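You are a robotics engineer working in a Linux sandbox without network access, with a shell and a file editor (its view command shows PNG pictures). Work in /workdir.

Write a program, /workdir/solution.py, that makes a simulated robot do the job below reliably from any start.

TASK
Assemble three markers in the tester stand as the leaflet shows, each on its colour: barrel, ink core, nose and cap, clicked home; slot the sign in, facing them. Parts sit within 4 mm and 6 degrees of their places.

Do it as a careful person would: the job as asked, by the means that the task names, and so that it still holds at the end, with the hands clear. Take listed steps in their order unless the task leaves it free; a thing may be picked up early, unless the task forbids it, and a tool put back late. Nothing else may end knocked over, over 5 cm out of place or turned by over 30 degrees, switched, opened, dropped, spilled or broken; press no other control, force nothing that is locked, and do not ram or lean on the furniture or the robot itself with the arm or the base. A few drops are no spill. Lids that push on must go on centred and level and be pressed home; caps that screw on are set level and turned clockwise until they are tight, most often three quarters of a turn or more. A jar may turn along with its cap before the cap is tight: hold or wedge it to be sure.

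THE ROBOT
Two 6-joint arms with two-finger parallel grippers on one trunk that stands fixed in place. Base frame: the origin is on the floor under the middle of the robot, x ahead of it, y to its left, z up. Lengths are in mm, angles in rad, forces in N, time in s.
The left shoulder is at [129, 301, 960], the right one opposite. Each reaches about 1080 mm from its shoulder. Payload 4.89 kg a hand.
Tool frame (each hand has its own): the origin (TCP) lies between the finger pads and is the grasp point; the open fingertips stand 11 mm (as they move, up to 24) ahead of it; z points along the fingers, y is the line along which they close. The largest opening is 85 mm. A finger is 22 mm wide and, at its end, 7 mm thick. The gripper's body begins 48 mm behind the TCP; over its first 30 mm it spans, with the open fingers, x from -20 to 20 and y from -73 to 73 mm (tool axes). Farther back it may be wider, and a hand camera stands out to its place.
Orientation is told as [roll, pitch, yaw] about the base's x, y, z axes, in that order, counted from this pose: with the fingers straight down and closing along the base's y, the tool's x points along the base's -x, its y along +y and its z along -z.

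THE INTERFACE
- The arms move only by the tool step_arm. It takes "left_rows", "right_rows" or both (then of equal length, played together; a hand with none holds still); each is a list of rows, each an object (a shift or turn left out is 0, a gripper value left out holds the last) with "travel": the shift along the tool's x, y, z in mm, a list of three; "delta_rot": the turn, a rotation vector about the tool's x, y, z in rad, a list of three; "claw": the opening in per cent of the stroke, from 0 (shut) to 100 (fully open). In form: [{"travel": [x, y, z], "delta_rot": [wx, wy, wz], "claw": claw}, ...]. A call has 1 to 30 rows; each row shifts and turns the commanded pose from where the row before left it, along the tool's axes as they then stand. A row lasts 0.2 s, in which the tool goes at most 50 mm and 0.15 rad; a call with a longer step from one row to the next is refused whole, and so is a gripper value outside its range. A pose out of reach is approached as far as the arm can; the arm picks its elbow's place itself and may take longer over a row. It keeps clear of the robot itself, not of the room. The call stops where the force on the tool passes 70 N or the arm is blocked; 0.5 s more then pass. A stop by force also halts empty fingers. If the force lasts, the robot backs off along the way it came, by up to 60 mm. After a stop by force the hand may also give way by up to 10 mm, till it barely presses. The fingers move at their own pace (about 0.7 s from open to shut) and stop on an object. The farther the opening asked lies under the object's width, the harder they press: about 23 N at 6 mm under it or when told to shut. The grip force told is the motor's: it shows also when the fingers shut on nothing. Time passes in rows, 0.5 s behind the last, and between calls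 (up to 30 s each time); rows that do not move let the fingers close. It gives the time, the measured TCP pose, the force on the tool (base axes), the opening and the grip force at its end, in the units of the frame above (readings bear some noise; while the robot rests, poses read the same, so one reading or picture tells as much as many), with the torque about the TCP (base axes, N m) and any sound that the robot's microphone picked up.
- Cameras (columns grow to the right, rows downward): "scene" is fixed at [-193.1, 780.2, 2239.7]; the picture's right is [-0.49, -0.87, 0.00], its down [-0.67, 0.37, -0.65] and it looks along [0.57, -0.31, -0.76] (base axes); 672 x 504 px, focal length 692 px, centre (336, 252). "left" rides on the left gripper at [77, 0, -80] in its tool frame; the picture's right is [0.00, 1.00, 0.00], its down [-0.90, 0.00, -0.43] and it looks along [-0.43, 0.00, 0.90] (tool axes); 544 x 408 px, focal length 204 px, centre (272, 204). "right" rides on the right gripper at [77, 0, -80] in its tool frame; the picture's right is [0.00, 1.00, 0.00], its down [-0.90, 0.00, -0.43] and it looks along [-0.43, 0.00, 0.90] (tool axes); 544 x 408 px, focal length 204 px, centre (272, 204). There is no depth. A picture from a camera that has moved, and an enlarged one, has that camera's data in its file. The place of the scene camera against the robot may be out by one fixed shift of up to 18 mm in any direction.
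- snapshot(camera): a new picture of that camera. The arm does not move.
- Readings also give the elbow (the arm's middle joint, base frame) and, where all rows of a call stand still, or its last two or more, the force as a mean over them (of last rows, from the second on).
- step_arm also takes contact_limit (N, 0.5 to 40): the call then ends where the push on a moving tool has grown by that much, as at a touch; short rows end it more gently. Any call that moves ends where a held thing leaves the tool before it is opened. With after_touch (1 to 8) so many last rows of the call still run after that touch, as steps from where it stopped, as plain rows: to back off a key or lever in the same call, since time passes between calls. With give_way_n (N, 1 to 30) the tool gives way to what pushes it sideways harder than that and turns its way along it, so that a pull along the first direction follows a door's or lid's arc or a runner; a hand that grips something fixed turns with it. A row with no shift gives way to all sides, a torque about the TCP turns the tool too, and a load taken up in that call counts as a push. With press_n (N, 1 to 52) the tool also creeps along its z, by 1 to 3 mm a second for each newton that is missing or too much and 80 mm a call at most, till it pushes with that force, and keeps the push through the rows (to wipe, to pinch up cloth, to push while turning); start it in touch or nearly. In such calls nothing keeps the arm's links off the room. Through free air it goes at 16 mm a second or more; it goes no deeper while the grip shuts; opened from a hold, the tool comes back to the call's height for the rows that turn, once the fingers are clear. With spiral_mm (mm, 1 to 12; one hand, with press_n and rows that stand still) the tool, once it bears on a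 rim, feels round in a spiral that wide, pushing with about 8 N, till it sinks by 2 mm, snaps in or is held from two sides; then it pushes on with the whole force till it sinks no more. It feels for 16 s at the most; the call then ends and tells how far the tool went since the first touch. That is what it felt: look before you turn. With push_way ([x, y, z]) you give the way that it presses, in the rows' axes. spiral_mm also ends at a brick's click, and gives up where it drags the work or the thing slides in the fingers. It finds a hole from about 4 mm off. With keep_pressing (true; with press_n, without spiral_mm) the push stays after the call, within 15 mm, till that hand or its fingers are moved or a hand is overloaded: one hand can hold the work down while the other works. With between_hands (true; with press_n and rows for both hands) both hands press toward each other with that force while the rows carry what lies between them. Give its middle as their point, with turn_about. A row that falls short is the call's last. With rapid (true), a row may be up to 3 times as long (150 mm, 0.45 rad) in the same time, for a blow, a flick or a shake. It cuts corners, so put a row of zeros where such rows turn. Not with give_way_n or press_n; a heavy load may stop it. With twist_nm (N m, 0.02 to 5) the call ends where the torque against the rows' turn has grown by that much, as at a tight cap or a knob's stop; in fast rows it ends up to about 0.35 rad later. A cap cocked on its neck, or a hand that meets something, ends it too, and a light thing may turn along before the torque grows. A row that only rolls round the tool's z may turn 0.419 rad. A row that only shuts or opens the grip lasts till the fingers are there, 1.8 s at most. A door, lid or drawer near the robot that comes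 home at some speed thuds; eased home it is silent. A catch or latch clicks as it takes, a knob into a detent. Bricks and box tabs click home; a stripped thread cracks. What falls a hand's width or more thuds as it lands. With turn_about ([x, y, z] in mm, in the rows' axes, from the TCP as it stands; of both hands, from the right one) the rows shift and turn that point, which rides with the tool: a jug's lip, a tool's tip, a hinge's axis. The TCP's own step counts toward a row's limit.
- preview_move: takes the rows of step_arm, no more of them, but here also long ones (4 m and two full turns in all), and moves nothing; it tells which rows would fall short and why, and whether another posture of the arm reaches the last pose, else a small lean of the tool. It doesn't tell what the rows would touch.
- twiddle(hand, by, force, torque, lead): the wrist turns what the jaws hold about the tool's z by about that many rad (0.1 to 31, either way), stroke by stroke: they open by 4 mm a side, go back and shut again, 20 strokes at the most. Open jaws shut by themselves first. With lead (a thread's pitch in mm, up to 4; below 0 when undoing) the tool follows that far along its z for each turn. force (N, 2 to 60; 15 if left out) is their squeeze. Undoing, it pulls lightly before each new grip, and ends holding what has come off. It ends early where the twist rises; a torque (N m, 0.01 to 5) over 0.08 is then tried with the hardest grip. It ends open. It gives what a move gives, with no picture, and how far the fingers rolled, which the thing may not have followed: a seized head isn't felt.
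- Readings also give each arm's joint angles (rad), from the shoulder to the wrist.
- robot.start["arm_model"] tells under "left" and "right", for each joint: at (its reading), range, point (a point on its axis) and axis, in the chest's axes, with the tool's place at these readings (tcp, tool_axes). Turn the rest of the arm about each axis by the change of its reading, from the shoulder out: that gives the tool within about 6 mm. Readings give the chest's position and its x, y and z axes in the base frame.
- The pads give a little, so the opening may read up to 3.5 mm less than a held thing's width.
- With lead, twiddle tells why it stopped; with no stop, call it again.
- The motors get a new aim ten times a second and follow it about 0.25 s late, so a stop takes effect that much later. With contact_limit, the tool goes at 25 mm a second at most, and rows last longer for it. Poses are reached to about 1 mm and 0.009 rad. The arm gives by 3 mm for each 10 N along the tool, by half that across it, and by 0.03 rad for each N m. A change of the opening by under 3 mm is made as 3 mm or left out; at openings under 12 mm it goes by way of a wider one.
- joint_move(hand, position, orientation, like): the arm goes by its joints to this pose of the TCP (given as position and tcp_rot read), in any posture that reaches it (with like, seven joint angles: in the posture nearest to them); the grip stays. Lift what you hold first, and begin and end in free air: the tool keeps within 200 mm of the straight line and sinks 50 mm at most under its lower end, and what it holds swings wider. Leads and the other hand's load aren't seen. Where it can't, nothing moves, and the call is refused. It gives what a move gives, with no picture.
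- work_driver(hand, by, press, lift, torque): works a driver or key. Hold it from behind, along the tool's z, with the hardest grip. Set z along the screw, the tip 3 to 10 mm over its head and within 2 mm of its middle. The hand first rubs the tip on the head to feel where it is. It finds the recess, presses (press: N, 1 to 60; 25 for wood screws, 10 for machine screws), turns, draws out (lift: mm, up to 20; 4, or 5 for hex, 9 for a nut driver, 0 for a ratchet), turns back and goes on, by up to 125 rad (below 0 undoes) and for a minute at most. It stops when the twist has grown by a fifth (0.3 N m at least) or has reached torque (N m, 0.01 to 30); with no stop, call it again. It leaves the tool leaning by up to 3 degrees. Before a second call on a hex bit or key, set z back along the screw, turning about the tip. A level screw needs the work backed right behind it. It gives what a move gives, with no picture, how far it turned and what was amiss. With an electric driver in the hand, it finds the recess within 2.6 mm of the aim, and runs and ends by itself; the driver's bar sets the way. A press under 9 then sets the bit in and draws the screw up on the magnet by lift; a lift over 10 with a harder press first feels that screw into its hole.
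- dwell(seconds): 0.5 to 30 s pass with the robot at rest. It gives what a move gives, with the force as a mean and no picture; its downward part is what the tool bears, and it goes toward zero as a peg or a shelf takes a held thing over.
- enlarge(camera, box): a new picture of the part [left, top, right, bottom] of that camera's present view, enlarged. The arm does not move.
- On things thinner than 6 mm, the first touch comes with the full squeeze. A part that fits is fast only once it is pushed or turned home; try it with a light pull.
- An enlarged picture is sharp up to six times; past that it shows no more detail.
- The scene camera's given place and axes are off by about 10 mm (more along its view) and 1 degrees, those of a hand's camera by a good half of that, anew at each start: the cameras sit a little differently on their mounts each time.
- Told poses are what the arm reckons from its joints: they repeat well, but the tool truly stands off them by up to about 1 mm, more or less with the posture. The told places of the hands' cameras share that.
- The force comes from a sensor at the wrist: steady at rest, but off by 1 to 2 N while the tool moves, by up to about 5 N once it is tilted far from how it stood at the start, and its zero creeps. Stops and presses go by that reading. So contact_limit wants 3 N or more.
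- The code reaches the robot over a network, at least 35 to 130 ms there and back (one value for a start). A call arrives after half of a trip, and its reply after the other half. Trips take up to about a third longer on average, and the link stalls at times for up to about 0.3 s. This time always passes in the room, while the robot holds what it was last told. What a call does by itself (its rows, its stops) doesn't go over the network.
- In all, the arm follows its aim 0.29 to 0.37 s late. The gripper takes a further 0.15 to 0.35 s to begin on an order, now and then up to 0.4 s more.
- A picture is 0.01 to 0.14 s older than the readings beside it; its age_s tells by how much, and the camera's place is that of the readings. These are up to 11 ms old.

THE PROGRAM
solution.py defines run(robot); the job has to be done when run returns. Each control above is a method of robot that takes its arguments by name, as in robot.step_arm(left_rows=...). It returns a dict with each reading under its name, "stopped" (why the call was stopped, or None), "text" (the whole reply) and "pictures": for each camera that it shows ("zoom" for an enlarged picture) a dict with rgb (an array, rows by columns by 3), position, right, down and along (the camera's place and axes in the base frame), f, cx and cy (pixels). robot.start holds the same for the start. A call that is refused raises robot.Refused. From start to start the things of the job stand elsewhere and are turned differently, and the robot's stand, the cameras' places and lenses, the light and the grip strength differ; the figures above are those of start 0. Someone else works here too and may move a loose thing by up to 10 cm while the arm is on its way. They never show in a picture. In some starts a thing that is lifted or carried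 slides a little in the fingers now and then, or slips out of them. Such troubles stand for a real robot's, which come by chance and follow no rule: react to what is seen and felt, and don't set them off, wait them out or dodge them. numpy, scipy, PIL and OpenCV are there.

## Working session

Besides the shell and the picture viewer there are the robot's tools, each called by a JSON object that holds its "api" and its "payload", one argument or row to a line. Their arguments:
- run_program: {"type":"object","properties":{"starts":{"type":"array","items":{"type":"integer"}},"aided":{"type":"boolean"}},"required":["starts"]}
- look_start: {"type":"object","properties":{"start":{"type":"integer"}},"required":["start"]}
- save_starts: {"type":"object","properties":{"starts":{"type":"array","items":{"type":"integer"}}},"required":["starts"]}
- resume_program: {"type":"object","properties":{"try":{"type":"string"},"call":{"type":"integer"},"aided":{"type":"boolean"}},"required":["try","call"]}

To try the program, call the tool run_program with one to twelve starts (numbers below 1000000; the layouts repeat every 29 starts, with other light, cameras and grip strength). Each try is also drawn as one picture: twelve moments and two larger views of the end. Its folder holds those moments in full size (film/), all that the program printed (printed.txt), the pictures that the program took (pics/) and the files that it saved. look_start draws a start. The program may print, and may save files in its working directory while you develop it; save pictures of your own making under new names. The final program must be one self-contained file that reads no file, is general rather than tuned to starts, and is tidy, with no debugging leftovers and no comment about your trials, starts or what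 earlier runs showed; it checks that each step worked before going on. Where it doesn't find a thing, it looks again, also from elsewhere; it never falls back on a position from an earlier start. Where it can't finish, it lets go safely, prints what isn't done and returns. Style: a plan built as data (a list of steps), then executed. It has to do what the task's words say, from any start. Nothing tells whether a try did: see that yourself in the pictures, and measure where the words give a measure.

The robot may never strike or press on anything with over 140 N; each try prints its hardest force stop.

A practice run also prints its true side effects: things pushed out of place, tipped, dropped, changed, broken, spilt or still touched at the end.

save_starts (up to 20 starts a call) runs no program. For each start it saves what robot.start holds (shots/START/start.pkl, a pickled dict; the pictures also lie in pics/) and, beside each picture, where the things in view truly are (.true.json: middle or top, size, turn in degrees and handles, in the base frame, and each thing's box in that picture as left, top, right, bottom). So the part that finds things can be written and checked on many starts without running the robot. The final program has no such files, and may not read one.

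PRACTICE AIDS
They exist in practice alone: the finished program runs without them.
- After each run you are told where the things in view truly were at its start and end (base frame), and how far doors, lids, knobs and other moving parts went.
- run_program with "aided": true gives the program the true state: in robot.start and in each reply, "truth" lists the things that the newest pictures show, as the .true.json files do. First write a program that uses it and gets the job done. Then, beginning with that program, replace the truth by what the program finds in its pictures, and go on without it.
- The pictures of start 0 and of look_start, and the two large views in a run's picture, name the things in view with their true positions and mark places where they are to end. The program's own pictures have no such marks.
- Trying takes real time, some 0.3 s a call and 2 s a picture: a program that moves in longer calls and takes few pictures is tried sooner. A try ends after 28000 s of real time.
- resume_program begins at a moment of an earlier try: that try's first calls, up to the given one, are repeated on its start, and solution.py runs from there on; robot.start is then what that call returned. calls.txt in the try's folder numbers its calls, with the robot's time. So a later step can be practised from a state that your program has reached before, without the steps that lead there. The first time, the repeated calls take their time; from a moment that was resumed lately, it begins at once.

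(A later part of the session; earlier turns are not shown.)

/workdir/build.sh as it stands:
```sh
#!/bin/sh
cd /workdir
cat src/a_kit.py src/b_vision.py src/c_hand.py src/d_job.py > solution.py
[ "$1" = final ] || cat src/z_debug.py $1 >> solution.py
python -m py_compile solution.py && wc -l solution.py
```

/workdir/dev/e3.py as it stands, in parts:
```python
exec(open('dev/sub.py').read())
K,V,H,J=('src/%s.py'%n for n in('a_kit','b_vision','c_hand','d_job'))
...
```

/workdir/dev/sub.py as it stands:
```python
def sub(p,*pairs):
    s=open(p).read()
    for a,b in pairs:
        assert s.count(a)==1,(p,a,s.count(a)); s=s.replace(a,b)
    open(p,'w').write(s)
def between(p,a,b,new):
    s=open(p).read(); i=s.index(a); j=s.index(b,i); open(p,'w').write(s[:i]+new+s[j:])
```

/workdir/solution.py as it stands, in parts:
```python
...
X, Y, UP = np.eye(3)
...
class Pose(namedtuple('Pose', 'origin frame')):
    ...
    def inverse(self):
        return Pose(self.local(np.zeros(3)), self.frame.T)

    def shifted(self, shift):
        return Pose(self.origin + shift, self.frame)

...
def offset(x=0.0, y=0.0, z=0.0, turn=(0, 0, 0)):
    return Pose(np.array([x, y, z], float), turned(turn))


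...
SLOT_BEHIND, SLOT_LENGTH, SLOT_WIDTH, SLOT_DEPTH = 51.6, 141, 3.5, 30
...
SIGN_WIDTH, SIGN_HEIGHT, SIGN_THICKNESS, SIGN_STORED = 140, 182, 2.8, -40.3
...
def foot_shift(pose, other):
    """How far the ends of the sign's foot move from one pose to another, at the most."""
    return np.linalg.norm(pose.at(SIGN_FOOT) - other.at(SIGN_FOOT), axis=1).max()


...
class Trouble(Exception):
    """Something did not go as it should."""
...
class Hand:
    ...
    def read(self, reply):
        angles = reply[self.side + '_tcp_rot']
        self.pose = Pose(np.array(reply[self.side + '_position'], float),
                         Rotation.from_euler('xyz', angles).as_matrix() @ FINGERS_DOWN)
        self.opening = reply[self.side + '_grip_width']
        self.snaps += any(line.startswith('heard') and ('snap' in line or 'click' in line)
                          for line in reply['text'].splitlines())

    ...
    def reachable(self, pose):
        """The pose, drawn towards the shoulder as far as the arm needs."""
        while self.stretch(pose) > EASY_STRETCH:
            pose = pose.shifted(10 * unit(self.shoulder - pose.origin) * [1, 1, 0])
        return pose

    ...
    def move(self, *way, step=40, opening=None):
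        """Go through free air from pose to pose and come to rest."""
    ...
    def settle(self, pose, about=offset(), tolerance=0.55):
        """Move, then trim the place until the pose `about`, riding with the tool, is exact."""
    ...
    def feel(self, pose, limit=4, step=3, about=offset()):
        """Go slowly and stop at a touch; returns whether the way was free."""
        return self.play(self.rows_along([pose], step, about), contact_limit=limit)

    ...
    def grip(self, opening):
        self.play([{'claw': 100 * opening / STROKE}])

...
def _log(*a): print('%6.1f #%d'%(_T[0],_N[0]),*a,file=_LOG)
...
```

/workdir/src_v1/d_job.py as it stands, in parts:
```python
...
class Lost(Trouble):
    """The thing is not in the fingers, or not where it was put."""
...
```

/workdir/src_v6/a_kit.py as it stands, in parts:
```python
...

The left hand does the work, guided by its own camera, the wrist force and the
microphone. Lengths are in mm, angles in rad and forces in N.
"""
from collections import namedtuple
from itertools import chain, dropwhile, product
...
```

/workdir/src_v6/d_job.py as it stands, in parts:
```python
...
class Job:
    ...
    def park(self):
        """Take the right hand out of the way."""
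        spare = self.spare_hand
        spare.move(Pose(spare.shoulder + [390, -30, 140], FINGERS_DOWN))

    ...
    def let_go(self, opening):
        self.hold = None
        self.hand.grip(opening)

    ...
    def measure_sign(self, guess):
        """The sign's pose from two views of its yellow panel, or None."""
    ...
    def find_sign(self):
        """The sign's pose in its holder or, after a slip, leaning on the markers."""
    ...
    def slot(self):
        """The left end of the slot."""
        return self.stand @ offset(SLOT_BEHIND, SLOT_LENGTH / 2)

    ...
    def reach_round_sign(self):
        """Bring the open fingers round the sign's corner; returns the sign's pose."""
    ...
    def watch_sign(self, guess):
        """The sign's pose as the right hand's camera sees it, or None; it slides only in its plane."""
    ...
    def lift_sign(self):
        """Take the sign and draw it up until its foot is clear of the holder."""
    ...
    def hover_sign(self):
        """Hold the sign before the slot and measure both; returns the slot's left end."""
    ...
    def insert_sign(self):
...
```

```bash
cd /workdir; n=$(grep -n 'lower_sign False' runs/039_start129/log.txt | head -1 | cut -d: -f1); sed -n "$((n-22)),$((n+42))p" runs/039_start129/log.txt | grep -v ' look ' | cut -c1-170
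```

```text
 629.3 #359    feel True err [-0.35  0.29 -0.06] F [0.6 0.9 0.5] w 2.7
 629.3 #360     refine watch yellow d [0.   0.31 0.42] roll -0.1 jump 0.5 share 0.51 rival 0.40 1.0s err [ 0.  1. -1.]
 629.3 #360    track_sign lowest 11.5 slid False
 629.3 #361       TRUTH tester sign [878.0, 297.0, 898.0] 2 -90.0
 631.8 #361    feel True err [-0.22 -0.38  0.24] F [0.3 0.4 0.7] w 2.7
 631.8 #362     refine watch yellow d [ 0.    0.74 -0.32] roll 0.1 jump 1.0 share 0.61 rival 0.33 1.1s err [ 1.  2. -2.]
 631.8 #362    track_sign lowest 12.1 slid False
 631.8 #363     refine hover_sign black d [ 0.29  0.59 -0.  ] deg [ 0.  0. -0.] share 1.00 at [896.65 372.16 793.03]
 631.8 #363     refine measure_corner white d [-0.28  0.    0.  ] deg [ 0.  0. -0.] share 1.00 at [881.82 367.47 805.17]
 631.8 #363     refine measure_corner white d [ 0.    0.31 -0.  ] deg [0. 0. 0.] share 1.00 at [881.82 367.78 805.17]
 631.8 #363     refine measure_corner white d [ 0.02 -0.   -0.  ] deg [0. 0. 0.] share 1.00 at [881.84 367.78 805.17]
 631.8 #364       TRUTH tester sign [895.0, 305.0, 887.0] 1 -90.0
 634.4 #364    feel True err [ 0.22 -0.13  0.35] F [ 0.1 -0.7  0.2] w 2.7
 641.6 #369    settle err [ 0.17  0.03 -0.09] deg [ 0.21 -0.13 -0.21] stretch 752
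 641.6 #370       TRUTH tester sign [894.0, 305.0, 883.0] 1 -90.0
 643.6 #370    feel False err [-0.58 -0.53  2.15] F [0.5 0.2 1.4] w 2.7
 643.6 #371     refine watch yellow d [ 0.    1.87 -3.63] roll 3.6 jump 10.9 share 0.61 rival 0.43 1.0s err [ 0.  0. -1.]
 643.6 #371    track_sign lowest -3.2 slid True
 643.6 #371    lower_sign False foot -1.3
 643.6 #372     refine watch yellow d [ 0.   -0.01  0.05] roll 0.0 jump 0.1 share 0.60 rival 0.42 1.4s err [ 0.  0. -1.]
 643.6 #372    track_sign lowest -3.2 slid True
 643.6 #373       TRUTH tester sign [894.0, 306.0, 898.0] 1 -90.0
 646.0 #374     refine watch yellow d [ 0.   -0.42 -0.06] roll 0.0 jump 0.4 share 0.60 rival 0.40 0.7s err [ 1.  0. -1.]
 646.0 #374    track_sign lowest 11.9 slid True
 646.0 #375       TRUTH tester sign [878.0, 298.0, 898.0] 2 -90.0
 648.1 #375    feel True err [0.05 0.15 0.32] F [ 0.8 -1.5  0. ] w 2.7
 648.1 #376     refine watch yellow d [ 0.    0.4  -0.16] roll 0.0 jump 0.5 share 0.64 rival 0.41 0.7s err [ 1.  1. -1.]
 648.1 #376    track_sign lowest 12.3 slid True
 648.1 #377     refine hover_sign black d [ 0.56  0.79 -0.  ] deg [ 0. -0. -0.] share 1.00 at [896.93 372.35 793.03]
 648.1 #377     refine measure_corner white d [-0.03  0.   -0.  ] deg [ 0.  0. -0.] share 1.00 at [882.6  368.35 805.31]
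 648.1 #377     refine measure_corner white d [-0.    0.37  0.  ] deg [0. 0. 0.] share 1.00 at [882.6  368.72 805.31]
 648.1 #377     refine measure_corner white d [ 0.02 -0.   -0.  ] deg [0. 0. 0.] share 1.00 at [882.62 368.72 805.31]
 648.1 #378       TRUTH tester sign [878.0, 298.0, 884.0] 2 -90.0
 651.2 #378    feel False err [-0.46  0.53  8.52] F [ 0.  -0.2  2.1] w 2.7
 651.2 #379       TRUTH tester sign [875.0, 298.0, 884.0] 4 -90.0
 653.3 #379    grip 13 w 12.8 f 0.0
 654.5 #380    feel True err [ 0.6  -0.45  0.29] F [1.3 0.1 0.7] w 12.8
 654.5 #381       TRUTH tester sign [878.0, 298.0, 884.0] 2 -90.0
 656.0 #381    grip 0 w 2.7 f 17.4
 656.0 #382     refine watch yellow d [ 0.94  0.39 -1.34] roll -0.1 jump 1.8 share 0.67 rival 0.18 0.7s err [ 2.  1. -1.]
 656.0 #382    track_sign lowest -0.0 slid False
 656.0 #382    regrip_sign done
 656.0 #383     refine watch yellow d [-0.    0.02 -0.03] roll 0.0 jump 0.1 share 0.68 rival 0.34 0.9s err [ 1.  1. -0.]
 656.0 #383    track_sign lowest -0.0 slid False
 656.0 #384       TRUTH tester sign [879.0, 298.0, 896.0] 2 -90.0
 658.4 #385     refine watch yellow d [-0.    0.21  0.14] roll 0.0 jump 0.3 share 0.66 rival 0.42 0.7s err [ 0.  1. -0.]
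 658.4 #385    track_sign lowest 11.5 slid False
 658.4 #386     refine hover_sign black d [ 0.05  0.67 -0.  ] deg [ 0.  0. -0.] share 1.00 at [896.42 372.23 793.03]
 658.4 #386     refine measure_corner white d [-0.28  0.   -0.  ] deg [ 0.  0. -0.] share 1.00 at [881.94 368.36 804.51]
 658.4 #386     refine measure_corner white d [ 0.    0.61 -0.  ] deg [0. 0. 0.] share 1.00 at [881.94 368.97 804.51]
 658.4 #386     refine measure_corner white d [ 0.03 -0.   -0.  ] deg [0. 0. 0.] share 1.00 at [881.97 368.97 804.51]
 658.4 #387       TRUTH tester sign [894.0, 304.0, 890.0] 3 -90.0
 661.0 #387    feel True err [-0.73  0.46  0.66] F [ 0.5 -0.8  0.7] w 2.7
```

```bash
cd /workdir; ./build.sh dev/sslip.py
```

```text
1640 solution.py
```

{"api": "run_program", "payload": {
  "starts": [121,122,124,126],
  "aided": true
}}

```text
start 121: the program ran to its end; ended at 777 s after 506 calls; force stops 0; side effects: none; picture: runs/040_start121/film.png
truly, at the start (base frame, mm): red marker barrel middle [870.0, 450.0, 796.0], turned -90.0 degrees; red ink core middle [795.0, 530.0, 800.0], turned -90.0 degrees; green marker barrel middle [720.0, 450.0, 796.0], turned -90.0 degrees; green ink core middle [870.0, 530.0, 800.0], turned -90.0 degrees; blue marker barrel middle [795.0, 450.0, 796.0], turned -90.0 degrees; blue ink core middle [720.0, 530.0, 800.0], turned -90.0 degrees; tester sign middle [946.0, 477.0, 844.0], turned -90.0 degrees; red marker nose middle [870.0, 50.0, 783.0], turned -90.0 degrees; red jumbo cap middle [720.0, -30.0, 782.0], turned -90.0 degrees; green marker nose middle [795.0, 50.0, 783.0], turned -90.0 degrees; green jumbo cap middle [870.0, -30.0, 782.0], turned -90.0 degrees; blue marker nose middle [720.0, 50.0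, 783.0], turned -90.0 degrees; blue jumbo cap middle [795.0, -30.0, 782.0], turned -90.0 degrees
truly, at the end (base frame, mm): red marker barrel middle [894.0, 308.0, 806.0], turned -90.0 degrees; red ink core middle [894.0, 309.0, 814.0], turned -90.0 degrees; green marker barrel middle [894.0, 250.0, 806.0], turned -90.0 degrees; green ink core middle [895.0, 251.0, 814.0], turned -90.0 degrees; blue marker barrel middle [894.0, 192.0, 806.0], turned -90.0 degrees; blue ink core middle [895.0, 193.0, 814.0], turned -91.0 degrees; tester sign middle [944.0, 250.0, 854.0], turned -90.0 degrees; red marker nose middle [894.0, 308.0, 863.0], turned -90.0 degrees; red jumbo cap middle [894.0, 308.0, 876.0], turned -90.0 degrees; green marker nose middle [894.0, 250.0, 863.0], turned -90.0 degrees; green jumbo cap middle [894.0, 250.0, 876.0], turned -90.0 degrees; blue marker nose middle [894.0, 192.0, 863.0], turned -89.0 degrees; blue jumbo cap middle [894.0, 192.0, 876.0], turned -90.0 degrees; marker kit board middle [835.0, 250.0, 757.0], turned -90.0 degrees; tester stand middle [913.0, 250.0, 771.0], turned -90.0 degrees
All steps done.

start 122: the program ran to its end; ended at 786 s after 535 calls; force stops 0; side effects: none; picture: runs/040_start122/film.png
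truly, at the start (base frame, mm): red marker barrel middle [820.0, 550.0, 796.0], turned -90.0 degrees; red ink core middle [745.0, 630.0, 800.0], turned -90.0 degrees; green marker barrel middle [670.0, 550.0, 796.0], turned -90.0 degrees; green ink core middle [820.0, 630.0, 800.0], turned -90.0 degrees; blue marker barrel middle [745.0, 550.0, 796.0], turned -90.0 degrees; blue ink core middle [670.0, 630.0, 800.0], turned -90.0 degrees; tester sign middle [896.0, 577.0, 844.0], turned -90.0 degrees; red marker nose middle [820.0, 150.0, 783.0], turned -90.0 degrees; red jumbo cap middle [670.0, 70.0, 782.0], turned -90.0 degrees; green marker nose middle [745.0, 150.0, 783.0], turned -90.0 degrees; green jumbo cap middle [820.0, 70.0, 782.0], turned -90.0 degrees; blue marker nose middle [670.0, 150.0, 783.0], turned -90.0 degrees; blue jumbo cap middle [745.0, 70.0, 782.0], turned -90.0 degrees; marker kit board middle [785.0, 350.0, 757.0], turned -90.0 degrees
truly, at the end (base frame, mm): red marker barrel middle [844.0, 409.0, 806.0], turned -90.0 degrees; red ink core middle [844.0, 409.0, 814.0], turned -91.0 degrees; green marker barrel middle [844.0, 350.0, 806.0], turned -90.0 degrees; green ink core middle [845.0, 350.0, 814.0], turned -90.0 degrees; blue marker barrel middle [844.0, 292.0, 806.0], turned -90.0 degrees; blue ink core middle [844.0, 292.0, 814.0], turned -91.0 degrees; tester sign middle [894.0, 350.0, 854.0], turned -90.0 degrees; red marker nose middle [844.0, 409.0, 863.0], turned -90.0 degrees; red jumbo cap middle [844.0, 409.0, 876.0], turned -90.0 degrees; green marker nose middle [844.0, 350.0, 863.0], turned -90.0 degrees; green jumbo cap middle [844.0, 350.0, 876.0], turned -90.0 degrees; blue marker nose middle [844.0,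 292.0, 863.0], turned -90.0 degrees; blue jumbo cap middle [844.0, 292.0, 876.0], turned -91.0 degrees; marker kit board middle [785.0, 350.0, 757.0], turned -90.0 degrees; tester stand middle [863.0, 350.0, 771.0], turned -90.0 degrees
All steps done.

start 124: the program ran to its end; ended at 793 s after 535 calls; force stops 0; side effects: none; picture: runs/040_start124/film.png
truly, at the start (base frame, mm): red marker barrel middle [820.0, 500.0, 796.0], turned -90.0 degrees; red ink core middle [745.0, 580.0, 800.0], turned -90.0 degrees; green marker barrel middle [670.0, 500.0, 796.0], turned -90.0 degrees; green ink core middle [820.0, 580.0, 800.0], turned -90.0 degrees; blue marker barrel middle [745.0, 500.0, 796.0], turned -90.0 degrees; blue ink core middle [670.0, 580.0, 800.0], turned -90.0 degrees; tester sign middle [896.0, 527.0, 844.0], turned -90.0 degrees; red marker nose middle [820.0, 100.0, 783.0], turned -90.0 degrees; red jumbo cap middle [670.0, 20.0, 782.0], turned -90.0 degrees; green marker nose middle [745.0, 100.0, 783.0], turned -90.0 degrees; green jumbo cap middle [820.0, 20.0, 782.0], turned -90.0 degrees; blue marker nose middle [670.0, 100.0, 783.0], turned -90.0 degrees; blue jumbo cap middle [745.0, 20.0, 782.0], turned -90.0 degrees
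truly, at the end (base frame, mm): red marker barrel middle [845.0, 359.0, 806.0], turned -90.0 degrees; red ink core middle [844.0, 359.0, 814.0], turned -90.0 degrees; green marker barrel middle [845.0, 301.0, 806.0], turned -89.0 degrees; green ink core middle [845.0, 300.0, 814.0], turned -89.0 degrees; blue marker barrel middle [845.0, 243.0, 806.0], turned -90.0 degrees; blue ink core middle [845.0, 242.0, 814.0], turned -90.0 degrees; tester sign middle [895.0, 302.0, 854.0], turned -90.0 degrees; red marker nose middle [845.0, 359.0, 863.0], turned -116.0 degrees; red jumbo cap middle [845.0, 359.0, 876.0], turned -90.0 degrees; green marker nose middle [845.0, 301.0, 863.0], turned -90.0 degrees; green jumbo cap middle [845.0, 301.0, 876.0], turned -90.0 degrees; blue marker nose middle [845.0, 243.0, 863.0], turned -90.0 degrees; blue jumbo cap middle [845.0, 243.0, 876.0], turned -90.0 degrees; marker kit board middle [785.0, 300.0, 757.0], turned -90.0 degrees; tester stand middle [863.0, 301.0, 771.0], turned -90.0 degrees
All steps done.

start 126: the program ran to its end; ended at 783 s after 523 calls; force stops 0; side effects: none; picture: runs/040_start126/film.png
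truly, at the start (base frame, mm): red marker barrel middle [820.0, 450.0, 796.0], turned -90.0 degrees; red ink core middle [745.0, 530.0, 800.0], turned -90.0 degrees; green marker barrel middle [670.0, 450.0, 796.0], turned -90.0 degrees; green ink core middle [820.0, 530.0, 800.0], turned -90.0 degrees; blue marker barrel middle [745.0, 450.0, 796.0], turned -90.0 degrees; blue ink core middle [670.0, 530.0, 800.0], turned -90.0 degrees; tester sign middle [896.0, 477.0, 844.0], turned -90.0 degrees; red marker nose middle [820.0, 50.0, 783.0], turned -90.0 degrees; red jumbo cap middle [670.0, -30.0, 782.0], turned -90.0 degrees; green marker nose middle [745.0, 50.0, 783.0], turned -90.0 degrees; green jumbo cap middle [820.0, -30.0, 782.0], turned -90.0 degrees; blue marker nose middle [670.0, 50.0, 783.0], turned -90.0 degrees; blue jumbo cap middle [745.0, -30.0, 782.0], turned -90.0 degrees; marker kit board middle [785.0, 250.0, 757.0], turned -90.0 degrees
truly, at the end (base frame, mm): red marker barrel middle [844.0, 308.0, 806.0], turned -90.0 degrees; red ink core middle [844.0, 308.0, 814.0], turned -91.0 degrees; green marker barrel middle [844.0, 250.0, 806.0], turned -90.0 degrees; green ink core middle [844.0, 249.0, 814.0], turned -91.0 degrees; blue marker barrel middle [844.0, 192.0, 806.0], turned -89.0 degrees; blue ink core middle [844.0, 192.0, 814.0], turned -90.0 degrees; tester sign middle [895.0, 251.0, 854.0], turned -90.0 degrees; red marker nose middle [844.0, 308.0, 863.0], turned -90.0 degrees; red jumbo cap middle [844.0, 308.0, 876.0], turned -90.0 degrees; green marker nose middle [844.0, 250.0, 863.0], turned -90.0 degrees; green jumbo cap middle [844.0, 250.0, 876.0], turned -90.0 degrees; blue marker nose middle [844.0,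 192.0, 863.0], turned -90.0 degrees; blue jumbo cap middle [844.0, 192.0, 876.0], turned -89.0 degrees; marker kit board middle [785.0, 250.0, 757.0], turned -90.0 degrees; tester stand middle [863.0, 250.0, 771.0], turned -90.0 degrees
All steps done.
```

```bash
cd /workdir; grep -c SLIP runs/040_*/log.txt; cat > /tmp/e.py <<'EOF'
exec(open('dev/sub.py').read())
sub('src/a_kit.py',
('''The left hand does the work, guided by its own camera, the wrist force and the
microphone. Lengths are in mm, angles in rad and forces in N.
''','''The left hand does the work, guided by its own camera, the wrist force and the
microphone; the right hand's camera watches the sign while it is carried.
Lengths are in mm, angles in rad and forces in N.
'''))
EOF
python /tmp/e.py; ./build.sh final; awk 'length>110{print FILENAME": "FNR": "length}' solution.py; python -m pyflakes solution.py 2>&1 | head; python - <<'EOF'
import ast,re
s=open('/workdir/solution.py').read(); t=ast.parse(s)
names=set()
for n in ast.walk(t):
    if isinstance(n,(ast.FunctionDef,ast.ClassDef)): names.add(n.name)
for n in t.body:
    if isinstance(n,ast.Assign):
        for x in ast.walk(n.targets[0]):
            if isinstance(x,ast.Name): names.add(x.id)
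print([n for n in names if len(re.findall(r'\b'+n+r'\b',s))<2])
EOF
n=$(grep -n 'the sign$' solution.py | tail -1 | cut -d: -f1); grep -n -- '------ the sign' solution.py; sed -n "$(grep -n -- '------ the sign' solution.py | cut -d: -f1),\$p" solution.py
```

```text
runs/040_start121/log.txt:7
runs/040_start122/log.txt:7
runs/040_start124/log.txt:7
runs/040_start126/log.txt:7
1518 solution.py
python3.13: No module named pyflakes
['__matmul__']
1240:    # -------------------------------------------------------------- the sign
    # -------------------------------------------------------------- the sign

    def measure_sign(self, guess):
        """The sign's pose from two views of its yellow panel, or None."""
        middle, views = guess.at(SIGN_MIDDLE), []
        for swing in (0.45, -0.45):
            frame = guess.frame @ turned(swing * UP) @ turned(-0.55 * Y) @ FINGERS_DOWN
            self.travel(self.hand.reachable(self.hand.aimed(middle, frame, 320, rise=0.25)), STROKE)
            views.append(self.hand.look(middle, 85))
        pose, share = refine(views, 'yellow', SIGN_PANEL, guess, (10, 10, 10), (0.01, 0.1, 0.1),
                             SIGN_MIDDLE, spans=(12, 6, 3, 1))
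        return pose if share > 0.5 else None

    def spot_sign(self, view, height, leans):
        """The sign's pose, if a view shows it with its foot at this height; else None."""
        frames = [self.stand.frame @ turned(yaw * UP) @ turned(-lean * Y)
                  for yaw, lean in product((0, -0.2, 0.2, -0.4, 0.4), leans)]
        matches = search(view, 'yellow', SIGN_PANEL, self.level(height), frames, (0, 0.05, 0.3))
        return self.measure_sign(matches[0][1]) if matches and matches[0][0] > 0.45 else None

    def find_sign(self):
        """The sign's pose in its holder or, after a slip, leaning on the markers."""
        at_holder, at_markers = self.stand.at((50, 200, 20)), self.stand.at((20, 0, 70))
        for swing in SWINGS:
            pose = (self.spot_sign(self.overview(at_holder, swing), SIGN_STORED, (0,))
                    or self.spot_sign(self.overview(at_markers, swing, 0.8), 0, (0.25, 0.45)))
            if pose:
                return pose
        for view in self.look_round(at_holder):
            pose = self.spot_sign(view, SIGN_STORED, (0,))
            if pose:
                return pose
        raise Trouble('it is nowhere to be seen standing')

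    def slot(self):
        """The left end of the slot."""
        return self.stand @ offset(SLOT_BEHIND, SLOT_LENGTH / 2)

    def grip_sign(self, pose):
        """Shut the fingers on the sign, which stands in this pose; the pads square it up."""
        self.hand.grip(0)
        self.check_held(SIGN_THICKNESS)
        held, in_plane = self.hand.pose.inverse() @ pose, np.array([1, 0, 1])
        self.hold = Pose(held.origin * in_plane,
                         frame_of(held.frame[:, 2] * in_plane, held.frame[:, 1] * in_plane))
        self.sighted = self.slid = False
        self.track_sign()

    def grip_for_sign(self, pose):
        """The tool's pose at the sign's upper left corner, slanting and leaning to suit the reach."""
        stretch, corner = self.hand.stretch, offset(0, -20, SIGN_HEIGHT - 35)
        lifted, over_slot = pose @ offset(z=SIGN_LIFT), self.slot() @ offset(turn=-0.02 * Y)
        slant = min((Pose(np.zeros(3), turned(-angle * X) @ frame_of(-UP, X)) for angle in SIGN_SLANTS),
                    key=lambda slant: max(stretch(at @ corner @ slant) for at in (lifted, over_slot)))
        grips = [corner @ offset(turn=-lean * Y) @ slant for lean in (0, 0.04, 0.08)]
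        return next((grip for grip in grips if stretch(lifted @ grip) < FULL_STRETCH - 5), grips[-1])

    def reach_round_sign(self):
        """Bring the open fingers round the sign's corner; returns the sign's pose."""
        hand = self.hand
        for _ in range(3):
            pose = self.find_sign()
            grip = self.grip_for_sign(pose)
            above = pose @ offset(0, -70, 75) @ grip
            hand.move(hand.reachable(pose @ offset(-40, -70, 80) @ grip), opening=34)
            hand.move(above)
            if hand.feel(pose @ grip, limit=5, step=5):
                hand.settle(pose @ grip, tolerance=0.4)
                return pose
            hand.move(above, step=10)
        raise Trouble('the fingers do not get round it')

    def post_watch(self):
        """Point the right hand's camera at the sign's way."""
        frame = self.stand.frame @ turned(0.7 * UP) @ turned(-0.8 * Y) @ FINGERS_DOWN
        self.spare_hand.move(self.spare_hand.aimed(self.slot().at(60 * UP), frame, 620, rise=0.1))

    def watch_sign(self, guess):
        """The sign's pose as the right hand's camera sees it, or None; it slides only in its plane."""
        view, middle = self.spare_hand.look(guess.at(SIGN_MIDDLE), 130), offset(*SIGN_MIDDLE)
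        starts = [guess @ middle @ offset(0, y, z, turn=roll * X) @ middle.inverse() for y, z, roll
                  in product(range(-30, 76, 15), range(-45, 31, 15), np.arange(-2, 4) * 0.15)]
        starts.sort(key=lambda start: -cover(view, 'yellow', SIGN_PANEL, start))
        fits = (refine([view], 'yellow', SIGN_PANEL, start, (0 if self.sighted else 10, 10, 10), (0.1, 0, 0),
                       SIGN_MIDDLE, spans=(12, 6, 3, 1.5)) for start in [guess] + starts[:8])
        pose, share = max(fits, key=lambda fit: fit[1])
        return pose if share > 0.45 else None

    def track_sign(self):
        """Look whether the sign has slid; returns the height of its lowest corner.

        A jump since the last look is a slide, and goes into the hold. Anything less is
        the error of the right hand's camera, and goes into its mount.
        """
        self.check_held(SIGN_THICKNESS)
        spare, pose = self.spare_hand, self.hand.pose @ self.hold
        seen = self.watch_sign(pose)
        if seen and self.sighted and foot_shift(pose, seen) > 5:
            pose, self.hold, self.slid = seen, self.hand.pose.inverse() @ seen, True
        elif seen:
            spare.mount = spare.pose.inverse() @ pose @ seen.inverse() @ spare.pose @ spare.mount
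            self.sighted = True
        return pose.at(SIGN_FOOT)[:, 2].min() - self.level(0)

    def regrip_sign(self, standing):
        """Set the sign down in a pose, so that it levels itself, and take it by its corner anew."""
        hand = self.hand
        hand.feel(standing.shifted(-10 * UP) @ self.hold.inverse(), step=2)
        hand.grip(13)
        hand.feel(standing @ self.grip_for_sign(standing), step=5)
        self.grip_sign(standing)

    def lift_sign(self):
        """Take the sign and draw it up until its foot is clear of the holder."""
        hand, pose = self.hand, self.reach_round_sign()
        self.post_watch()
        self.taken_at = hand.pose
        self.grip_sign(pose)
        for _ in range(4):
            hand.move(hand.pose.shifted(SIGN_LIFT * pose.frame[:, 2]), step=8)
            if self.track_sign() > HOLDER + 2:
                return
            self.regrip_sign(pose)
        raise Trouble('it does not come out of its holder')

    def before_slot(self, height):
        """The sign's pose just before the slot, with its foot at a height."""
        return self.slot() @ offset(-14, -3, height, turn=-0.04 * Y)

    def carry_sign(self):
        """Take the sign before the slot in short legs, with a look at it after each."""
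        hand = self.hand
        for _ in range(24):
            sag = SIGN_CARRIED - self.track_sign()
            goal = hand.reachable(self.before_slot(SIGN_CARRIED) @ self.hold.inverse())
            way = foot_shift(hand.pose @ self.hold, goal @ self.hold)
            if way < 4:
                return
            if sag > 4:
                hand.rise(hand.pose.origin[2] + sag, step=8)
            else:
                hand.feel(hand.pose.towards(goal, min(SIGN_LEG / way, 1)), step=5)
        raise Trouble('its way to the slot is barred')

    def measure_corner(self, view, guess):
        """The held sign's pose, from its left edge across and from the end of its foot along."""
        across = {'shift': (2, 0, 0), 'spans': (3, 1),
                  'using': lambda p: (p[:, 1] > -0.1) & (abs(p[:, 2] - 15) < 14)}
        along = {'shift': (0, 20, 0), 'spans': (12, 2),
                 'using': lambda p: (p[:, 1] > -0.1) & (p[:, 2] < 0.1)}
        for aside in (0, -12, 12):
            pose, _ = refine([view], 'white', SIGN, guess @ offset(y=aside), **across)
            pose, foot_share = refine([view], 'white', SIGN, pose, **along)
            pose, edge_share = refine([view], 'white', SIGN, pose, **across)
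            if min(foot_share, edge_share) > 0.55:
                return pose
        return guess

    def hover_sign(self):
        """Hold the sign before the slot and measure both; returns the slot's left end."""
        hand = self.hand
        self.carry_sign()
        view, guess = hand.look(self.slot().at((-7, 0, 0)), 34), hand.pose @ self.hold
        slot, share = refine([view], 'black', SLOT, self.slot(), (3, 3, 0), spans=(3, 1.5, 1),
                             using=lambda p: p[:, 1] > -20)
        sign = self.measure_corner(view, guess)
        self.hold, self.slid = hand.pose.inverse() @ sign, self.slid or foot_shift(guess, sign) > 2.5
        return slot if share > 0.5 else self.slot()

    def lower_sign(self, slot):
        """Dip the left corner into the slot, draw it to the end, level the sign and sink it."""
        hand = self.hand

        def tool(inside, height, roll):
            return slot @ offset(0, -inside, height, turn=(-roll, -0.02, 0)) @ self.hold.inverse()

        if not hand.feel(tool(2.5, 2, 0.05), step=4):
            return False
        hand.settle(tool(2.5, 2, 0.05), self.hold, tolerance=0.25)
        way = [(2.5, -4, 0.05), (0.2, -4, 0.05), (0.2, -6, 0), (0.4, -SLOT_DEPTH - 1.5, 0)]
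        for inside, height, roll in way:
            hand.feel(tool(inside, height, roll), limit=4, step=2, about=self.hold)
            self.check_held(SIGN_THICKNESS)
            if self.foot_height() > height + 2:
                break
        self.track_sign()
        return foot_shift(hand.pose @ self.hold, slot @ offset(z=-SLOT_DEPTH)) < 4

    def insert_sign(self):
        for attempt, nudge in enumerate(SIGN_NUDGES):
            slot = self.hover_sign()
            if self.slid or attempt % 3 == 2:
                self.regrip_sign(self.before_slot(0))
                slot = self.hover_sign()
            if self.lower_sign(slot @ offset(*nudge)):
                return
        raise Trouble('it does not go into the slot')

    def slot_sign(self):
        """Bring the sign from its holder and sink it into the slot, its face towards the markers."""
        hand = self.hand
        for _ in range(6):
            try:
                if self.hold is None:
                    self.lift_sign()
                self.insert_sign()
            except Lost:
                print('The sign slipped in the fingers.')
                hand.grip(0)
                if hand.opening > 0.6 * SIGN_THICKNESS:
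                    continue
            self.let_go(25)
            hand.move(hand.reachable(hand.pose @ offset(z=-30)), step=15)
            hand.move(hand.reachable(hand.pose.shifted(45 * UP)), step=15)
            self.park()
            home = self.slot() @ offset(z=-SLOT_DEPTH)
            pose = self.measure_sign(home)
            if pose and np.linalg.norm(pose.origin - home.origin) < 4:
                return
        raise Trouble('it does not stay in the slot')

    # -------------------------------------------------------------- the end

    def put_down(self):
        """Set what is still held down where it was taken, and open the fingers."""
        hand = self.hand
        if self.hold is None:
            return
        height = max(self.level(CRUISE), self.taken_at.origin[2])
        hand.move(hand.reachable(hand.pose.shifted(max(height - hand.pose.origin[2], 0) * UP)), step=15)
        hand.move(hand.reachable(self.taken_at.shifted((height - self.taken_at.origin[2]) * UP)), step=15)
        hand.feel(self.taken_at, step=5)
        self.let_go(hand.opening + 20)

    def withdraw(self):
        hand = self.hand
        if self.stand is not None:
            hand.move(hand.reachable(self.at_level(hand.pose, LOOKOUT)))
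            back = Pose(self.stand.at((-250, 0, LOOKOUT)), self.stand.frame @ FINGERS_DOWN)
            hand.move(hand.reachable(back), opening=STROKE)


# ------------------------------------------------------------------ the plan

Step = namedtuple('Step', 'what action arguments', defaults=((),))

PLAN = [
    Step('park the right hand', Job.park),
    Step('find the stand', Job.find_stand),
    Step('calibrate the camera on the rings', Job.calibrate),
    *(Step(f'fit the {colour} {part.name}', Job.fit, (part, colour))
      for part in PARTS for colour in COLOURS),
    Step('check the markers', Job.survey),
    Step('slot the sign in', Job.slot_sign),
]

# These follow the plan, however far it has got.
CLOSING = [
    Step('put down what is held', Job.put_down),
    Step('park the right hand', Job.park),
    Step('take the left hand clear', Job.withdraw),
]


def succeeds(step, job, robot):
    try:
        step.action(job, *step.arguments)
    except (Trouble, robot.Refused) as trouble:
        print(f'Could not {step.what}: {trouble}.')
        return False
    return True


def run(robot):
    job = Job(robot)
    undone = list(dropwhile(lambda step: succeeds(step, job, robot), PLAN))
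    for step in CLOSING:
        succeeds(step, job, robot)
    print('Not done: ' + '; '.join(step.what for step in undone) + '.' if undone else 'All steps done.')
```

```bash
cd /workdir; cp -r src src_v7; cp solution.py solution_041.py; grep -h 'refine measure_sign' runs/039_*/log.txt runs/040_*/log.txt | grep -v 'at \[9[05][0-9].* 75' | cut -c1-130 | tail -14
cat > /tmp/e.py <<'EOF'
exec(open('dev/sub.py').read())
P='src/d_job.py'
sub(P,
('''    def reach_round_sign(self):
        """Bring the open fingers round the sign's corner; returns the sign's pose."""
        hand = self.hand
        for _ in range(3):
            pose = self.find_sign()
''','''    def reach_round_sign(self, known):
        """Bring the open fingers round the sign's corner; returns its pose, sought if not known."""
        hand = self.hand
        for pose in (known, None, None):
            pose = pose or self.find_sign()
'''),
('''    def lift_sign(self):
        """Take the sign and draw it up until its foot is clear of the holder."""
        hand, pose = self.hand, self.reach_round_sign()
''','''    def lift_sign(self, known):
        """Take the sign and draw it up until its foot is clear of the holder."""
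        hand, pose = self.hand, self.reach_round_sign(known)
'''))
between(P,'    def slot_sign(self):','    # -------------------------------------------------------------- the end','''    def release_sign(self, home):
        """Let the sign go and stand back; returns its pose if it is in or near this one, else None."""
        hand = self.hand
        self.let_go(25)
        hand.move(hand.reachable(hand.pose @ offset(z=-30)), step=15)
        hand.move(hand.reachable(hand.pose.shifted(45 * UP)), step=15)
        seen = self.watch_sign(home)
        self.park()
        return self.measure_sign(home) or seen and self.measure_sign(seen)

    def slot_sign(self):
        """Bring the sign from its holder and sink it into the slot, its face towards the markers."""
        hand, pose, home = self.hand, None, self.slot() @ offset(z=-SLOT_DEPTH)
        for _ in range(6):
            try:
                if self.hold is None:
                    self.lift_sign(pose)
                self.insert_sign()
            except Lost:
                print('The sign slipped in the fingers.')
                hand.grip(0)
                if hand.opening > 0.6 * SIGN_THICKNESS:
                    continue
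            pose = self.release_sign(home)
            if pose and foot_shift(pose, home) < 4:
                return
        raise Trouble('it does not stay in the slot')

''')
open('dev/sdrop.py','w').write('''

# ---- dev: drop the sign askew into the slot, then against the markers ----
_ins=Job.insert_sign; _MODES=['askew','lean','askew2']
def _i(self):
    if not _MODES: return _ins(self)
    mode=_MODES.pop(0); h=self.hand; slot=self.hover_sign(); _log('=== DROP',mode)
    if mode!='lean':
        y,roll=(10,0.05) if mode=='askew' else (-9,-0.05)
        p=slot@offset(0,y,3 if roll<0 else 10,turn=(0,-0.02,0))
        h.settle(p@self.hold.inverse(),self.hold,tolerance=0.25)
        h.feel((slot@offset(0,y,0,turn=(0.03,-0.02,0)) if roll>0 else slot@offset(0,y,-4,turn=(-0.05,-0.02,0)))@self.hold.inverse(),about=self.hold)
    h.grip(25); h.move(h.reachable(h.pose@offset(z=-60)),step=15); raise Lost('forced')
Job.insert_sign=_i
''')
EOF
python /tmp/e.py; ./build.sh dev/sdrop.py
```

```text
 622.0 #378     refine measure_sign yellow d [-0.36  0.35 -1.24] deg [ 0.09 -1.25  0.17] share 0.86 at [894.39 370.65 762.25]
 586.4 #345     refine measure_sign yellow d [ 0.14  0.23 -1.06] deg [ 0.05 -1.08  0.06] share 0.80 at [895.9  320.99 761.46]
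 579.4 #346     refine measure_sign yellow d [-0.52  0.38 -0.17] deg [ 0.08 -1.2   0.34] share 0.77 at [896.02 371.17 765.28]
 590.8 #347     refine measure_sign yellow d [-0.3   0.25 -0.74] deg [ 0.01 -1.03  0.02] share 0.85 at [896.02 371.65 762.8 ]
 568.8 #345     refine measure_sign yellow d [-0.3   0.14 -1.43] deg [ 0.02 -0.76  0.01] share 0.87 at [895.14 320.42 762.44]
 598.5 #347     refine measure_sign yellow d [ 0.16  0.11 -1.01] deg [ 0.08 -1.19  0.04] share 0.87 at [895.82 422.21 761.77]
 572.1 #342     refine measure_sign yellow d [-1.45  1.33  0.37] deg [ 0.26 -1.34  0.52] share 0.77 at [893.86 322.37 763.89]
 689.8 #403     refine measure_sign yellow d [-0.21  0.35 -0.88] deg [ 0.19 -1.12  0.06] share 0.80 at [896.15 371.92 762.15]
 771.4 #503     refine measure_sign yellow d [ 0.07 -0.79 -0.95] deg [ 0.02 -1.22  0.04] share 0.87 at [945.36 320.05 761.86]
 781.2 #532     refine measure_sign yellow d [ 1.18 -0.81 -0.46] deg [-0.17 -1.67 -0.21] share 0.65 at [896.05 420.15 762.12]
 787.8 #532     refine measure_sign yellow d [-0.9   1.82 -0.11] deg [-0.04 -1.28  0.57] share 0.69 at [895.65 372.3  765.67]
 777.5 #520     refine measure_sign yellow d [-0.02  0.09 -0.98] deg [-0.07 -0.89 -0.02] share 0.87 at [895.45 320.3  762.74]
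1620 solution.py
```

{"api": "run_program", "payload": {
  "starts": [121,122,124,126],
  "aided": true
}}

```text
start 121: the program ran to its end; ended at 600 s after 358 calls; force stops 0; side effects: none; picture: runs/041_start121/film.png
truly, at the start (base frame, mm): red marker barrel middle [870.0, 450.0, 796.0], turned -90.0 degrees; red ink core middle [795.0, 530.0, 800.0], turned -90.0 degrees; green marker barrel middle [720.0, 450.0, 796.0], turned -90.0 degrees; green ink core middle [870.0, 530.0, 800.0], turned -90.0 degrees; blue marker barrel middle [795.0, 450.0, 796.0], turned -90.0 degrees; blue ink core middle [720.0, 530.0, 800.0], turned -90.0 degrees; tester sign middle [946.0, 477.0, 844.0], turned -90.0 degrees; red marker nose middle [870.0, 50.0, 783.0], turned -90.0 degrees; red jumbo cap middle [720.0, -30.0, 782.0], turned -90.0 degrees; green marker nose middle [795.0, 50.0, 783.0], turned -90.0 degrees; green jumbo cap middle [870.0, -30.0, 782.0], turned -90.0 degrees; blue marker nose middle [720.0, 50.0, 783.0], turned -90.0 degrees; blue jumbo cap middle [795.0, -30.0, 782.0], turned -90.0 degrees
truly, at the end (base frame, mm): red marker barrel middle [894.0, 308.0, 806.0], turned -90.0 degrees; red ink core middle [894.0, 308.0, 814.0], turned -91.0 degrees; green marker barrel middle [894.0, 250.0, 806.0], turned -90.0 degrees; green ink core middle [895.0, 250.0, 814.0], turned -90.0 degrees; blue marker barrel middle [895.0, 192.0, 806.0], turned -90.0 degrees; blue ink core middle [895.0, 192.0, 814.0], turned -89.0 degrees; tester sign middle [945.0, 243.0, 868.0], turned -90.0 degrees; red marker nose middle [894.0, 308.0, 863.0], turned -90.0 degrees; red jumbo cap middle [894.0, 308.0, 876.0], turned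 -90.0 degrees; green marker nose middle [894.0, 250.0, 863.0], turned -89.0 degrees; green jumbo cap middle [894.0, 250.0, 876.0], turned -90.0 degrees; blue marker nose middle [895.0, 192.0, 863.0], turned -89.0 degrees; blue jumbo cap middle [895.0, 192.0, 876.0], turned -89.0 degrees; marker kit board middle [835.0, 250.0, 757.0], turned -90.0 degrees; tester stand middle [913.0, 250.0, 771.0], turned -90.0 degrees
The sign slipped in the fingers.
Could not slot the sign in: a place that the hand has to go to is out of reach.
Not done: slot the sign in.

start 122: the program ran to its end; ended at 774 s after 490 calls; force stops 0; side effects: none; picture: runs/041_start122/film.png
truly, at the start (base frame, mm): red marker barrel middle [820.0, 550.0, 796.0], turned -90.0 degrees; red ink core middle [745.0, 630.0, 800.0], turned -90.0 degrees; green marker barrel middle [670.0, 550.0, 796.0], turned -90.0 degrees; green ink core middle [820.0, 630.0, 800.0], turned -90.0 degrees; blue marker barrel middle [745.0, 550.0, 796.0], turned -90.0 degrees; blue ink core middle [670.0, 630.0, 800.0], turned -90.0 degrees; tester sign middle [896.0, 577.0, 844.0], turned -90.0 degrees; red marker nose middle [820.0, 150.0, 783.0], turned -90.0 degrees; red jumbo cap middle [670.0, 70.0, 782.0], turned -90.0 degrees; green marker nose middle [745.0, 150.0, 783.0], turned -90.0 degrees; green jumbo cap middle [820.0, 70.0, 782.0], turned -90.0 degrees; blue marker nose middle [670.0, 150.0, 783.0], turned -90.0 degrees; blue jumbo cap middle [745.0, 70.0, 782.0], turned -90.0 degrees; marker kit board middle [785.0, 350.0, 757.0], turned -90.0 degrees
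truly, at the end (base frame, mm): red marker barrel middle [844.0, 408.0, 806.0], turned -90.0 degrees; red ink core middle [844.0, 408.0, 814.0], turned -90.0 degrees; green marker barrel middle [845.0, 350.0, 806.0], turned -90.0 degrees; green ink core middle [845.0, 351.0, 814.0], turned -90.0 degrees; blue marker barrel middle [845.0, 292.0, 806.0], turned -90.0 degrees; blue ink core middle [845.0, 292.0, 814.0], turned -90.0 degrees; tester sign middle [894.0, 351.0, 854.0], turned -90.0 degrees; red marker nose middle [844.0, 408.0, 863.0], turned -90.0 degrees; red jumbo cap middle [844.0, 408.0, 876.0], turned -90.0 degrees; green marker nose middle [845.0, 350.0, 863.0], turned -90.0 degrees; green jumbo cap middle [845.0, 350.0, 876.0], turned -90.0 degrees; blue marker nose middle [845.0, 292.0, 863.0], turned -90.0 degrees; blue jumbo cap middle [845.0, 292.0, 876.0], turned -89.0 degrees; marker kit board middle [785.0, 350.0, 757.0], turned -90.0 degrees; tester stand middle [863.0, 350.0, 771.0], turned -90.0 degrees
The sign slipped in the fingers.
The sign slipped in the fingers.
The sign slipped in the fingers.
All steps done.

start 124: the program ran to its end; ended at 798 s after 489 calls; force stops 0; side effects: none; picture: runs/041_start124/film.png
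truly, at the start (base frame, mm): red marker barrel middle [820.0, 500.0, 796.0], turned -90.0 degrees; red ink core middle [745.0, 580.0, 800.0], turned -90.0 degrees; green marker barrel middle [670.0, 500.0, 796.0], turned -90.0 degrees; green ink core middle [820.0, 580.0, 800.0], turned -90.0 degrees; blue marker barrel middle [745.0, 500.0, 796.0], turned -90.0 degrees; blue ink core middle [670.0, 580.0, 800.0], turned -90.0 degrees; tester sign middle [896.0, 527.0, 844.0], turned -90.0 degrees; red marker nose middle [820.0, 100.0, 783.0], turned -90.0 degrees; red jumbo cap middle [670.0, 20.0, 782.0], turned -90.0 degrees; green marker nose middle [745.0, 100.0, 783.0], turned -90.0 degrees; green jumbo cap middle [820.0, 20.0, 782.0], turned -90.0 degrees; blue marker nose middle [670.0, 100.0, 783.0], turned -90.0 degrees; blue jumbo cap middle [745.0, 20.0, 782.0], turned -90.0 degrees
truly, at the end (base frame, mm): red marker barrel middle [845.0, 358.0, 806.0], turned -90.0 degrees; red ink core middle [844.0, 357.0, 814.0], turned -89.0 degrees; green marker barrel middle [845.0, 300.0, 806.0], turned -90.0 degrees; green ink core middle [844.0, 301.0, 814.0], turned -90.0 degrees; blue marker barrel middle [845.0, 242.0, 806.0], turned -90.0 degrees; blue ink core middle [845.0, 242.0, 814.0], turned -90.0 degrees; tester sign middle [895.0, 301.0, 854.0], turned -90.0 degrees; red marker nose middle [845.0, 358.0, 863.0], turned -89.0 degrees; red jumbo cap middle [845.0, 358.0, 876.0], turned -90.0 degrees; green marker nose middle [845.0, 300.0, 863.0], turned -90.0 degrees; green jumbo cap middle [845.0, 300.0, 876.0], turned -90.0 degrees; blue marker nose middle [845.0, 242.0, 863.0], turned -90.0 degrees; blue jumbo cap middle [845.0, 242.0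, 876.0], turned -91.0 degrees; marker kit board middle [785.0, 300.0, 757.0], turned -90.0 degrees; tester stand middle [863.0, 300.0, 771.0], turned -90.0 degrees
The sign slipped in the fingers.
The sign slipped in the fingers.
The sign slipped in the fingers.
All steps done.

start 126: the program ran to its end; ended at 748 s after 460 calls; force stops 0; side effects: none; picture: runs/041_start126/film.png
truly, at the start (base frame, mm): red marker barrel middle [820.0, 450.0, 796.0], turned -90.0 degrees; red ink core middle [745.0, 530.0, 800.0], turned -90.0 degrees; green marker barrel middle [670.0, 450.0, 796.0], turned -90.0 degrees; green ink core middle [820.0, 530.0, 800.0], turned -90.0 degrees; blue marker barrel middle [745.0, 450.0, 796.0], turned -90.0 degrees; blue ink core middle [670.0, 530.0, 800.0], turned -90.0 degrees; tester sign middle [896.0, 477.0, 844.0], turned -90.0 degrees; red marker nose middle [820.0, 50.0, 783.0], turned -90.0 degrees; red jumbo cap middle [670.0, -30.0, 782.0], turned -90.0 degrees; green marker nose middle [745.0, 50.0, 783.0], turned -90.0 degrees; green jumbo cap middle [820.0, -30.0, 782.0], turned -90.0 degrees; blue marker nose middle [670.0, 50.0, 783.0], turned -90.0 degrees; blue jumbo cap middle [745.0, -30.0, 782.0], turned -90.0 degrees; marker kit board middle [785.0, 250.0, 757.0], turned -90.0 degrees
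truly, at the end (base frame, mm): red marker barrel middle [844.0, 308.0, 806.0], turned -90.0 degrees; red ink core middle [844.0, 307.0, 814.0], turned -90.0 degrees; green marker barrel middle [845.0, 250.0, 806.0], turned -90.0 degrees; green ink core middle [846.0, 250.0, 814.0], turned -90.0 degrees; blue marker barrel middle [844.0, 193.0, 806.0], turned -90.0 degrees; blue ink core middle [844.0, 193.0, 814.0], turned -91.0 degrees; tester sign middle [894.0, 251.0, 854.0], turned -90.0 degrees; red marker nose middle [844.0, 308.0, 863.0], turned -90.0 degrees; red jumbo cap middle [844.0, 308.0, 876.0], turned -90.0 degrees; green marker nose middle [845.0, 250.0, 863.0], turned -89.0 degrees; green jumbo cap middle [845.0, 250.0, 876.0], turned -90.0 degrees; blue marker nose middle [844.0, 193.0, 863.0], turned -90.0 degrees; blue jumbo cap middle [844.0, 193.0, 876.0], turned -90.0 degrees; marker kit board middle [785.0, 250.0, 757.0], turned -90.0 degrees; tester stand middle [863.0, 250.0, 771.0], turned -90.0 degrees
The sign slipped in the fingers.
The sign slipped in the fingers.
The sign slipped in the fingers.
All steps done.
```

```bash
cd /workdir; for s in 121 122; do echo "## $s"; n=$(grep -n '=== DROP' runs/041_start$s/log.txt | head -1 | cut -d: -f1); sed -n "$n,\$p" runs/041_start$s/log.txt | grep -E 'DROP|measure_sign y|regrip|lower_sign|grip |TRUTH tester st' | cut -c1-150; done; grep -A12 '=== DROP' runs/041_start121/log.txt | grep TRUTH;  tail -12 runs/041_start121/log.txt | cut -c1-160
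```

```text
## 121
 554.8 #332 === DROP askew
 565.0 #339    grip 25 w 24.8 f 0.0
 568.6 #341    grip 0 w 0.0 f 28.3
 570.1 #342    grip 25 w 24.8 f 0.1
 584.9 #350     refine measure_sign yellow d [11.54 -4.69 10.54] deg [  0.14   3.12 -11.62] share 0.17 at [956.78 316.51 773.22]
 590.6 #354     refine measure_sign yellow d [ 0.33  0.09 -0.5 ] deg [ 0.04 -0.14 -0.34] share 0.69 at [945.56 332.61 793.91]
## 122
 535.1 #334 === DROP askew
 545.0 #341    grip 25 w 24.8 f 0.1
 548.5 #343    grip 0 w 0.0 f 21.6
 550.0 #344    grip 25 w 24.8 f 0.2
 564.7 #352     refine measure_sign yellow d [ 8.56 -6.2  13.29] deg [ 0.13 -2.57 -4.21] share 0.09 at [903.58 415.05 775.63]
 570.0 #356     refine measure_sign yellow d [-0.38  1.69 -2.48] deg [-0.1   1.67  0.13] share 0.53 at [894.64 428.41 793.46]
 587.3 #363    grip 0 w 2.7 f 21.5
 594.9 #372 === DROP lean
 596.5 #373    grip 25 w 24.8 f 0.0
 599.6 #375    grip 0 w 0.0 f 21.2
 601.1 #376    grip 25 w 24.8 f 0.0
 615.6 #384     refine measure_sign yellow d [13.51 12.23  2.44] deg [ 0.27 -7.13 -1.43] share 0.29 at [908.52 433.48 764.78]
 622.5 #390     refine measure_sign yellow d [ 2.02 -0.67 -0.85] deg [ 0.29 -0.18  3.35] share 0.12 at [993.42 722.47 751.71]
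 630.1 #396     refine measure_sign yellow d [-2.16 -6.12 15.01] deg [ 0.06 -2.07 -1.43] share 0.45 at [937.69 417.59 805.92]
 640.8 #404     refine measure_sign yellow d [5.01 3.21 1.71] deg [0.12 1.13 1.  ] share 0.20 at [943.24 463.08 795.59]
 650.7 #412     refine measure_sign yellow d [ 1.52 -1.39 -1.86] deg [-0.59  0.12  0.14] share 0.56 at [880.52 435.9  791.51]
 672.0 #422    grip 0 w 2.7 f 22.0
 679.9 #431 === DROP askew2
 686.0 #435    grip 25 w 24.8 f 0.0
 689.7 #437    grip 0 w 0.0 f 21.5
 690.9 #438    grip 25 w 24.8 f 0.1
 705.4 #446     refine measure_sign yellow d [-9.76  3.39 12.38] deg [-0.07 -0.16  7.7 ] share 0.12 at [885.25 424.63 774.72]
 710.7 #450     refine measure_sign yellow d [ 0.65 -1.58  0.08] deg [-0.37 -1.81  0.02] share 0.58 at [895.67 403.81 761.47]
 732.0 #460    grip 0 w 3.2 f 21.7
 752.0 #478    lower_sign True foot -30.4
 753.8 #479    grip 25 w 24.8 f 0.0
 768.6 #487     refine measure_sign yellow d [ 2.37 -0.5  -0.56] deg [-0.17 -2.39 -0.02] share 0.55 at [897.39 420.74 761.78]
 554.8 #333       TRUTH tester sign [944.0, 261.0, 895.0] 1 -90.0
 559.5 #336       TRUTH tester sign [944.0, 260.0, 895.0] 1 -90.0
 560.9 #337       TRUTH tester sign [944.0, 262.0, 895.0] 1 -90.0
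 562.2 #338       TRUTH tester sign [944.0, 259.0, 883.0] 2 -90.0
 563.7 #339       TRUTH tester sign [948.0, 243.0, 868.0] 14 -90.0
 565.0 #340       TRUTH tester sign [945.0, 243.0, 868.0] 14 -90.0
 565.0 #339    grip 25 w 24.8 f 0.0
 565.0 #340       TRUTH tester sign [945.0, 243.0, 868.0] 14 -90.0
 568.6 #341    grip 0 w 0.0 f 28.3
 570.1 #342    grip 25 w 24.8 f 0.1
 573.8 #345    look 89 watch_sign
 573.8 #345     refine watch yellow d [ 0.   -7.94 12.77] roll 13.6 jump 33.6 share 0.65 rival 0.30 0.7s err [ 0.  0. -2.]
 582.2 #348    look 90 measure_sign
 584.9 #350    look 91 measure_sign
 584.9 #350     refine measure_sign yellow d [11.54 -4.69 10.54] deg [  0.14   3.12 -11.62] share 0.17 at [956.78 316.51 773.22]
 587.9 #352    look 92 measure_sign
 590.6 #354    look 93 measure_sign
 590.6 #354     refine measure_sign yellow d [ 0.33  0.09 -0.5 ] deg [ 0.04 -0.14 -0.34] share 0.69 at [945.56 332.61 793.91]
```

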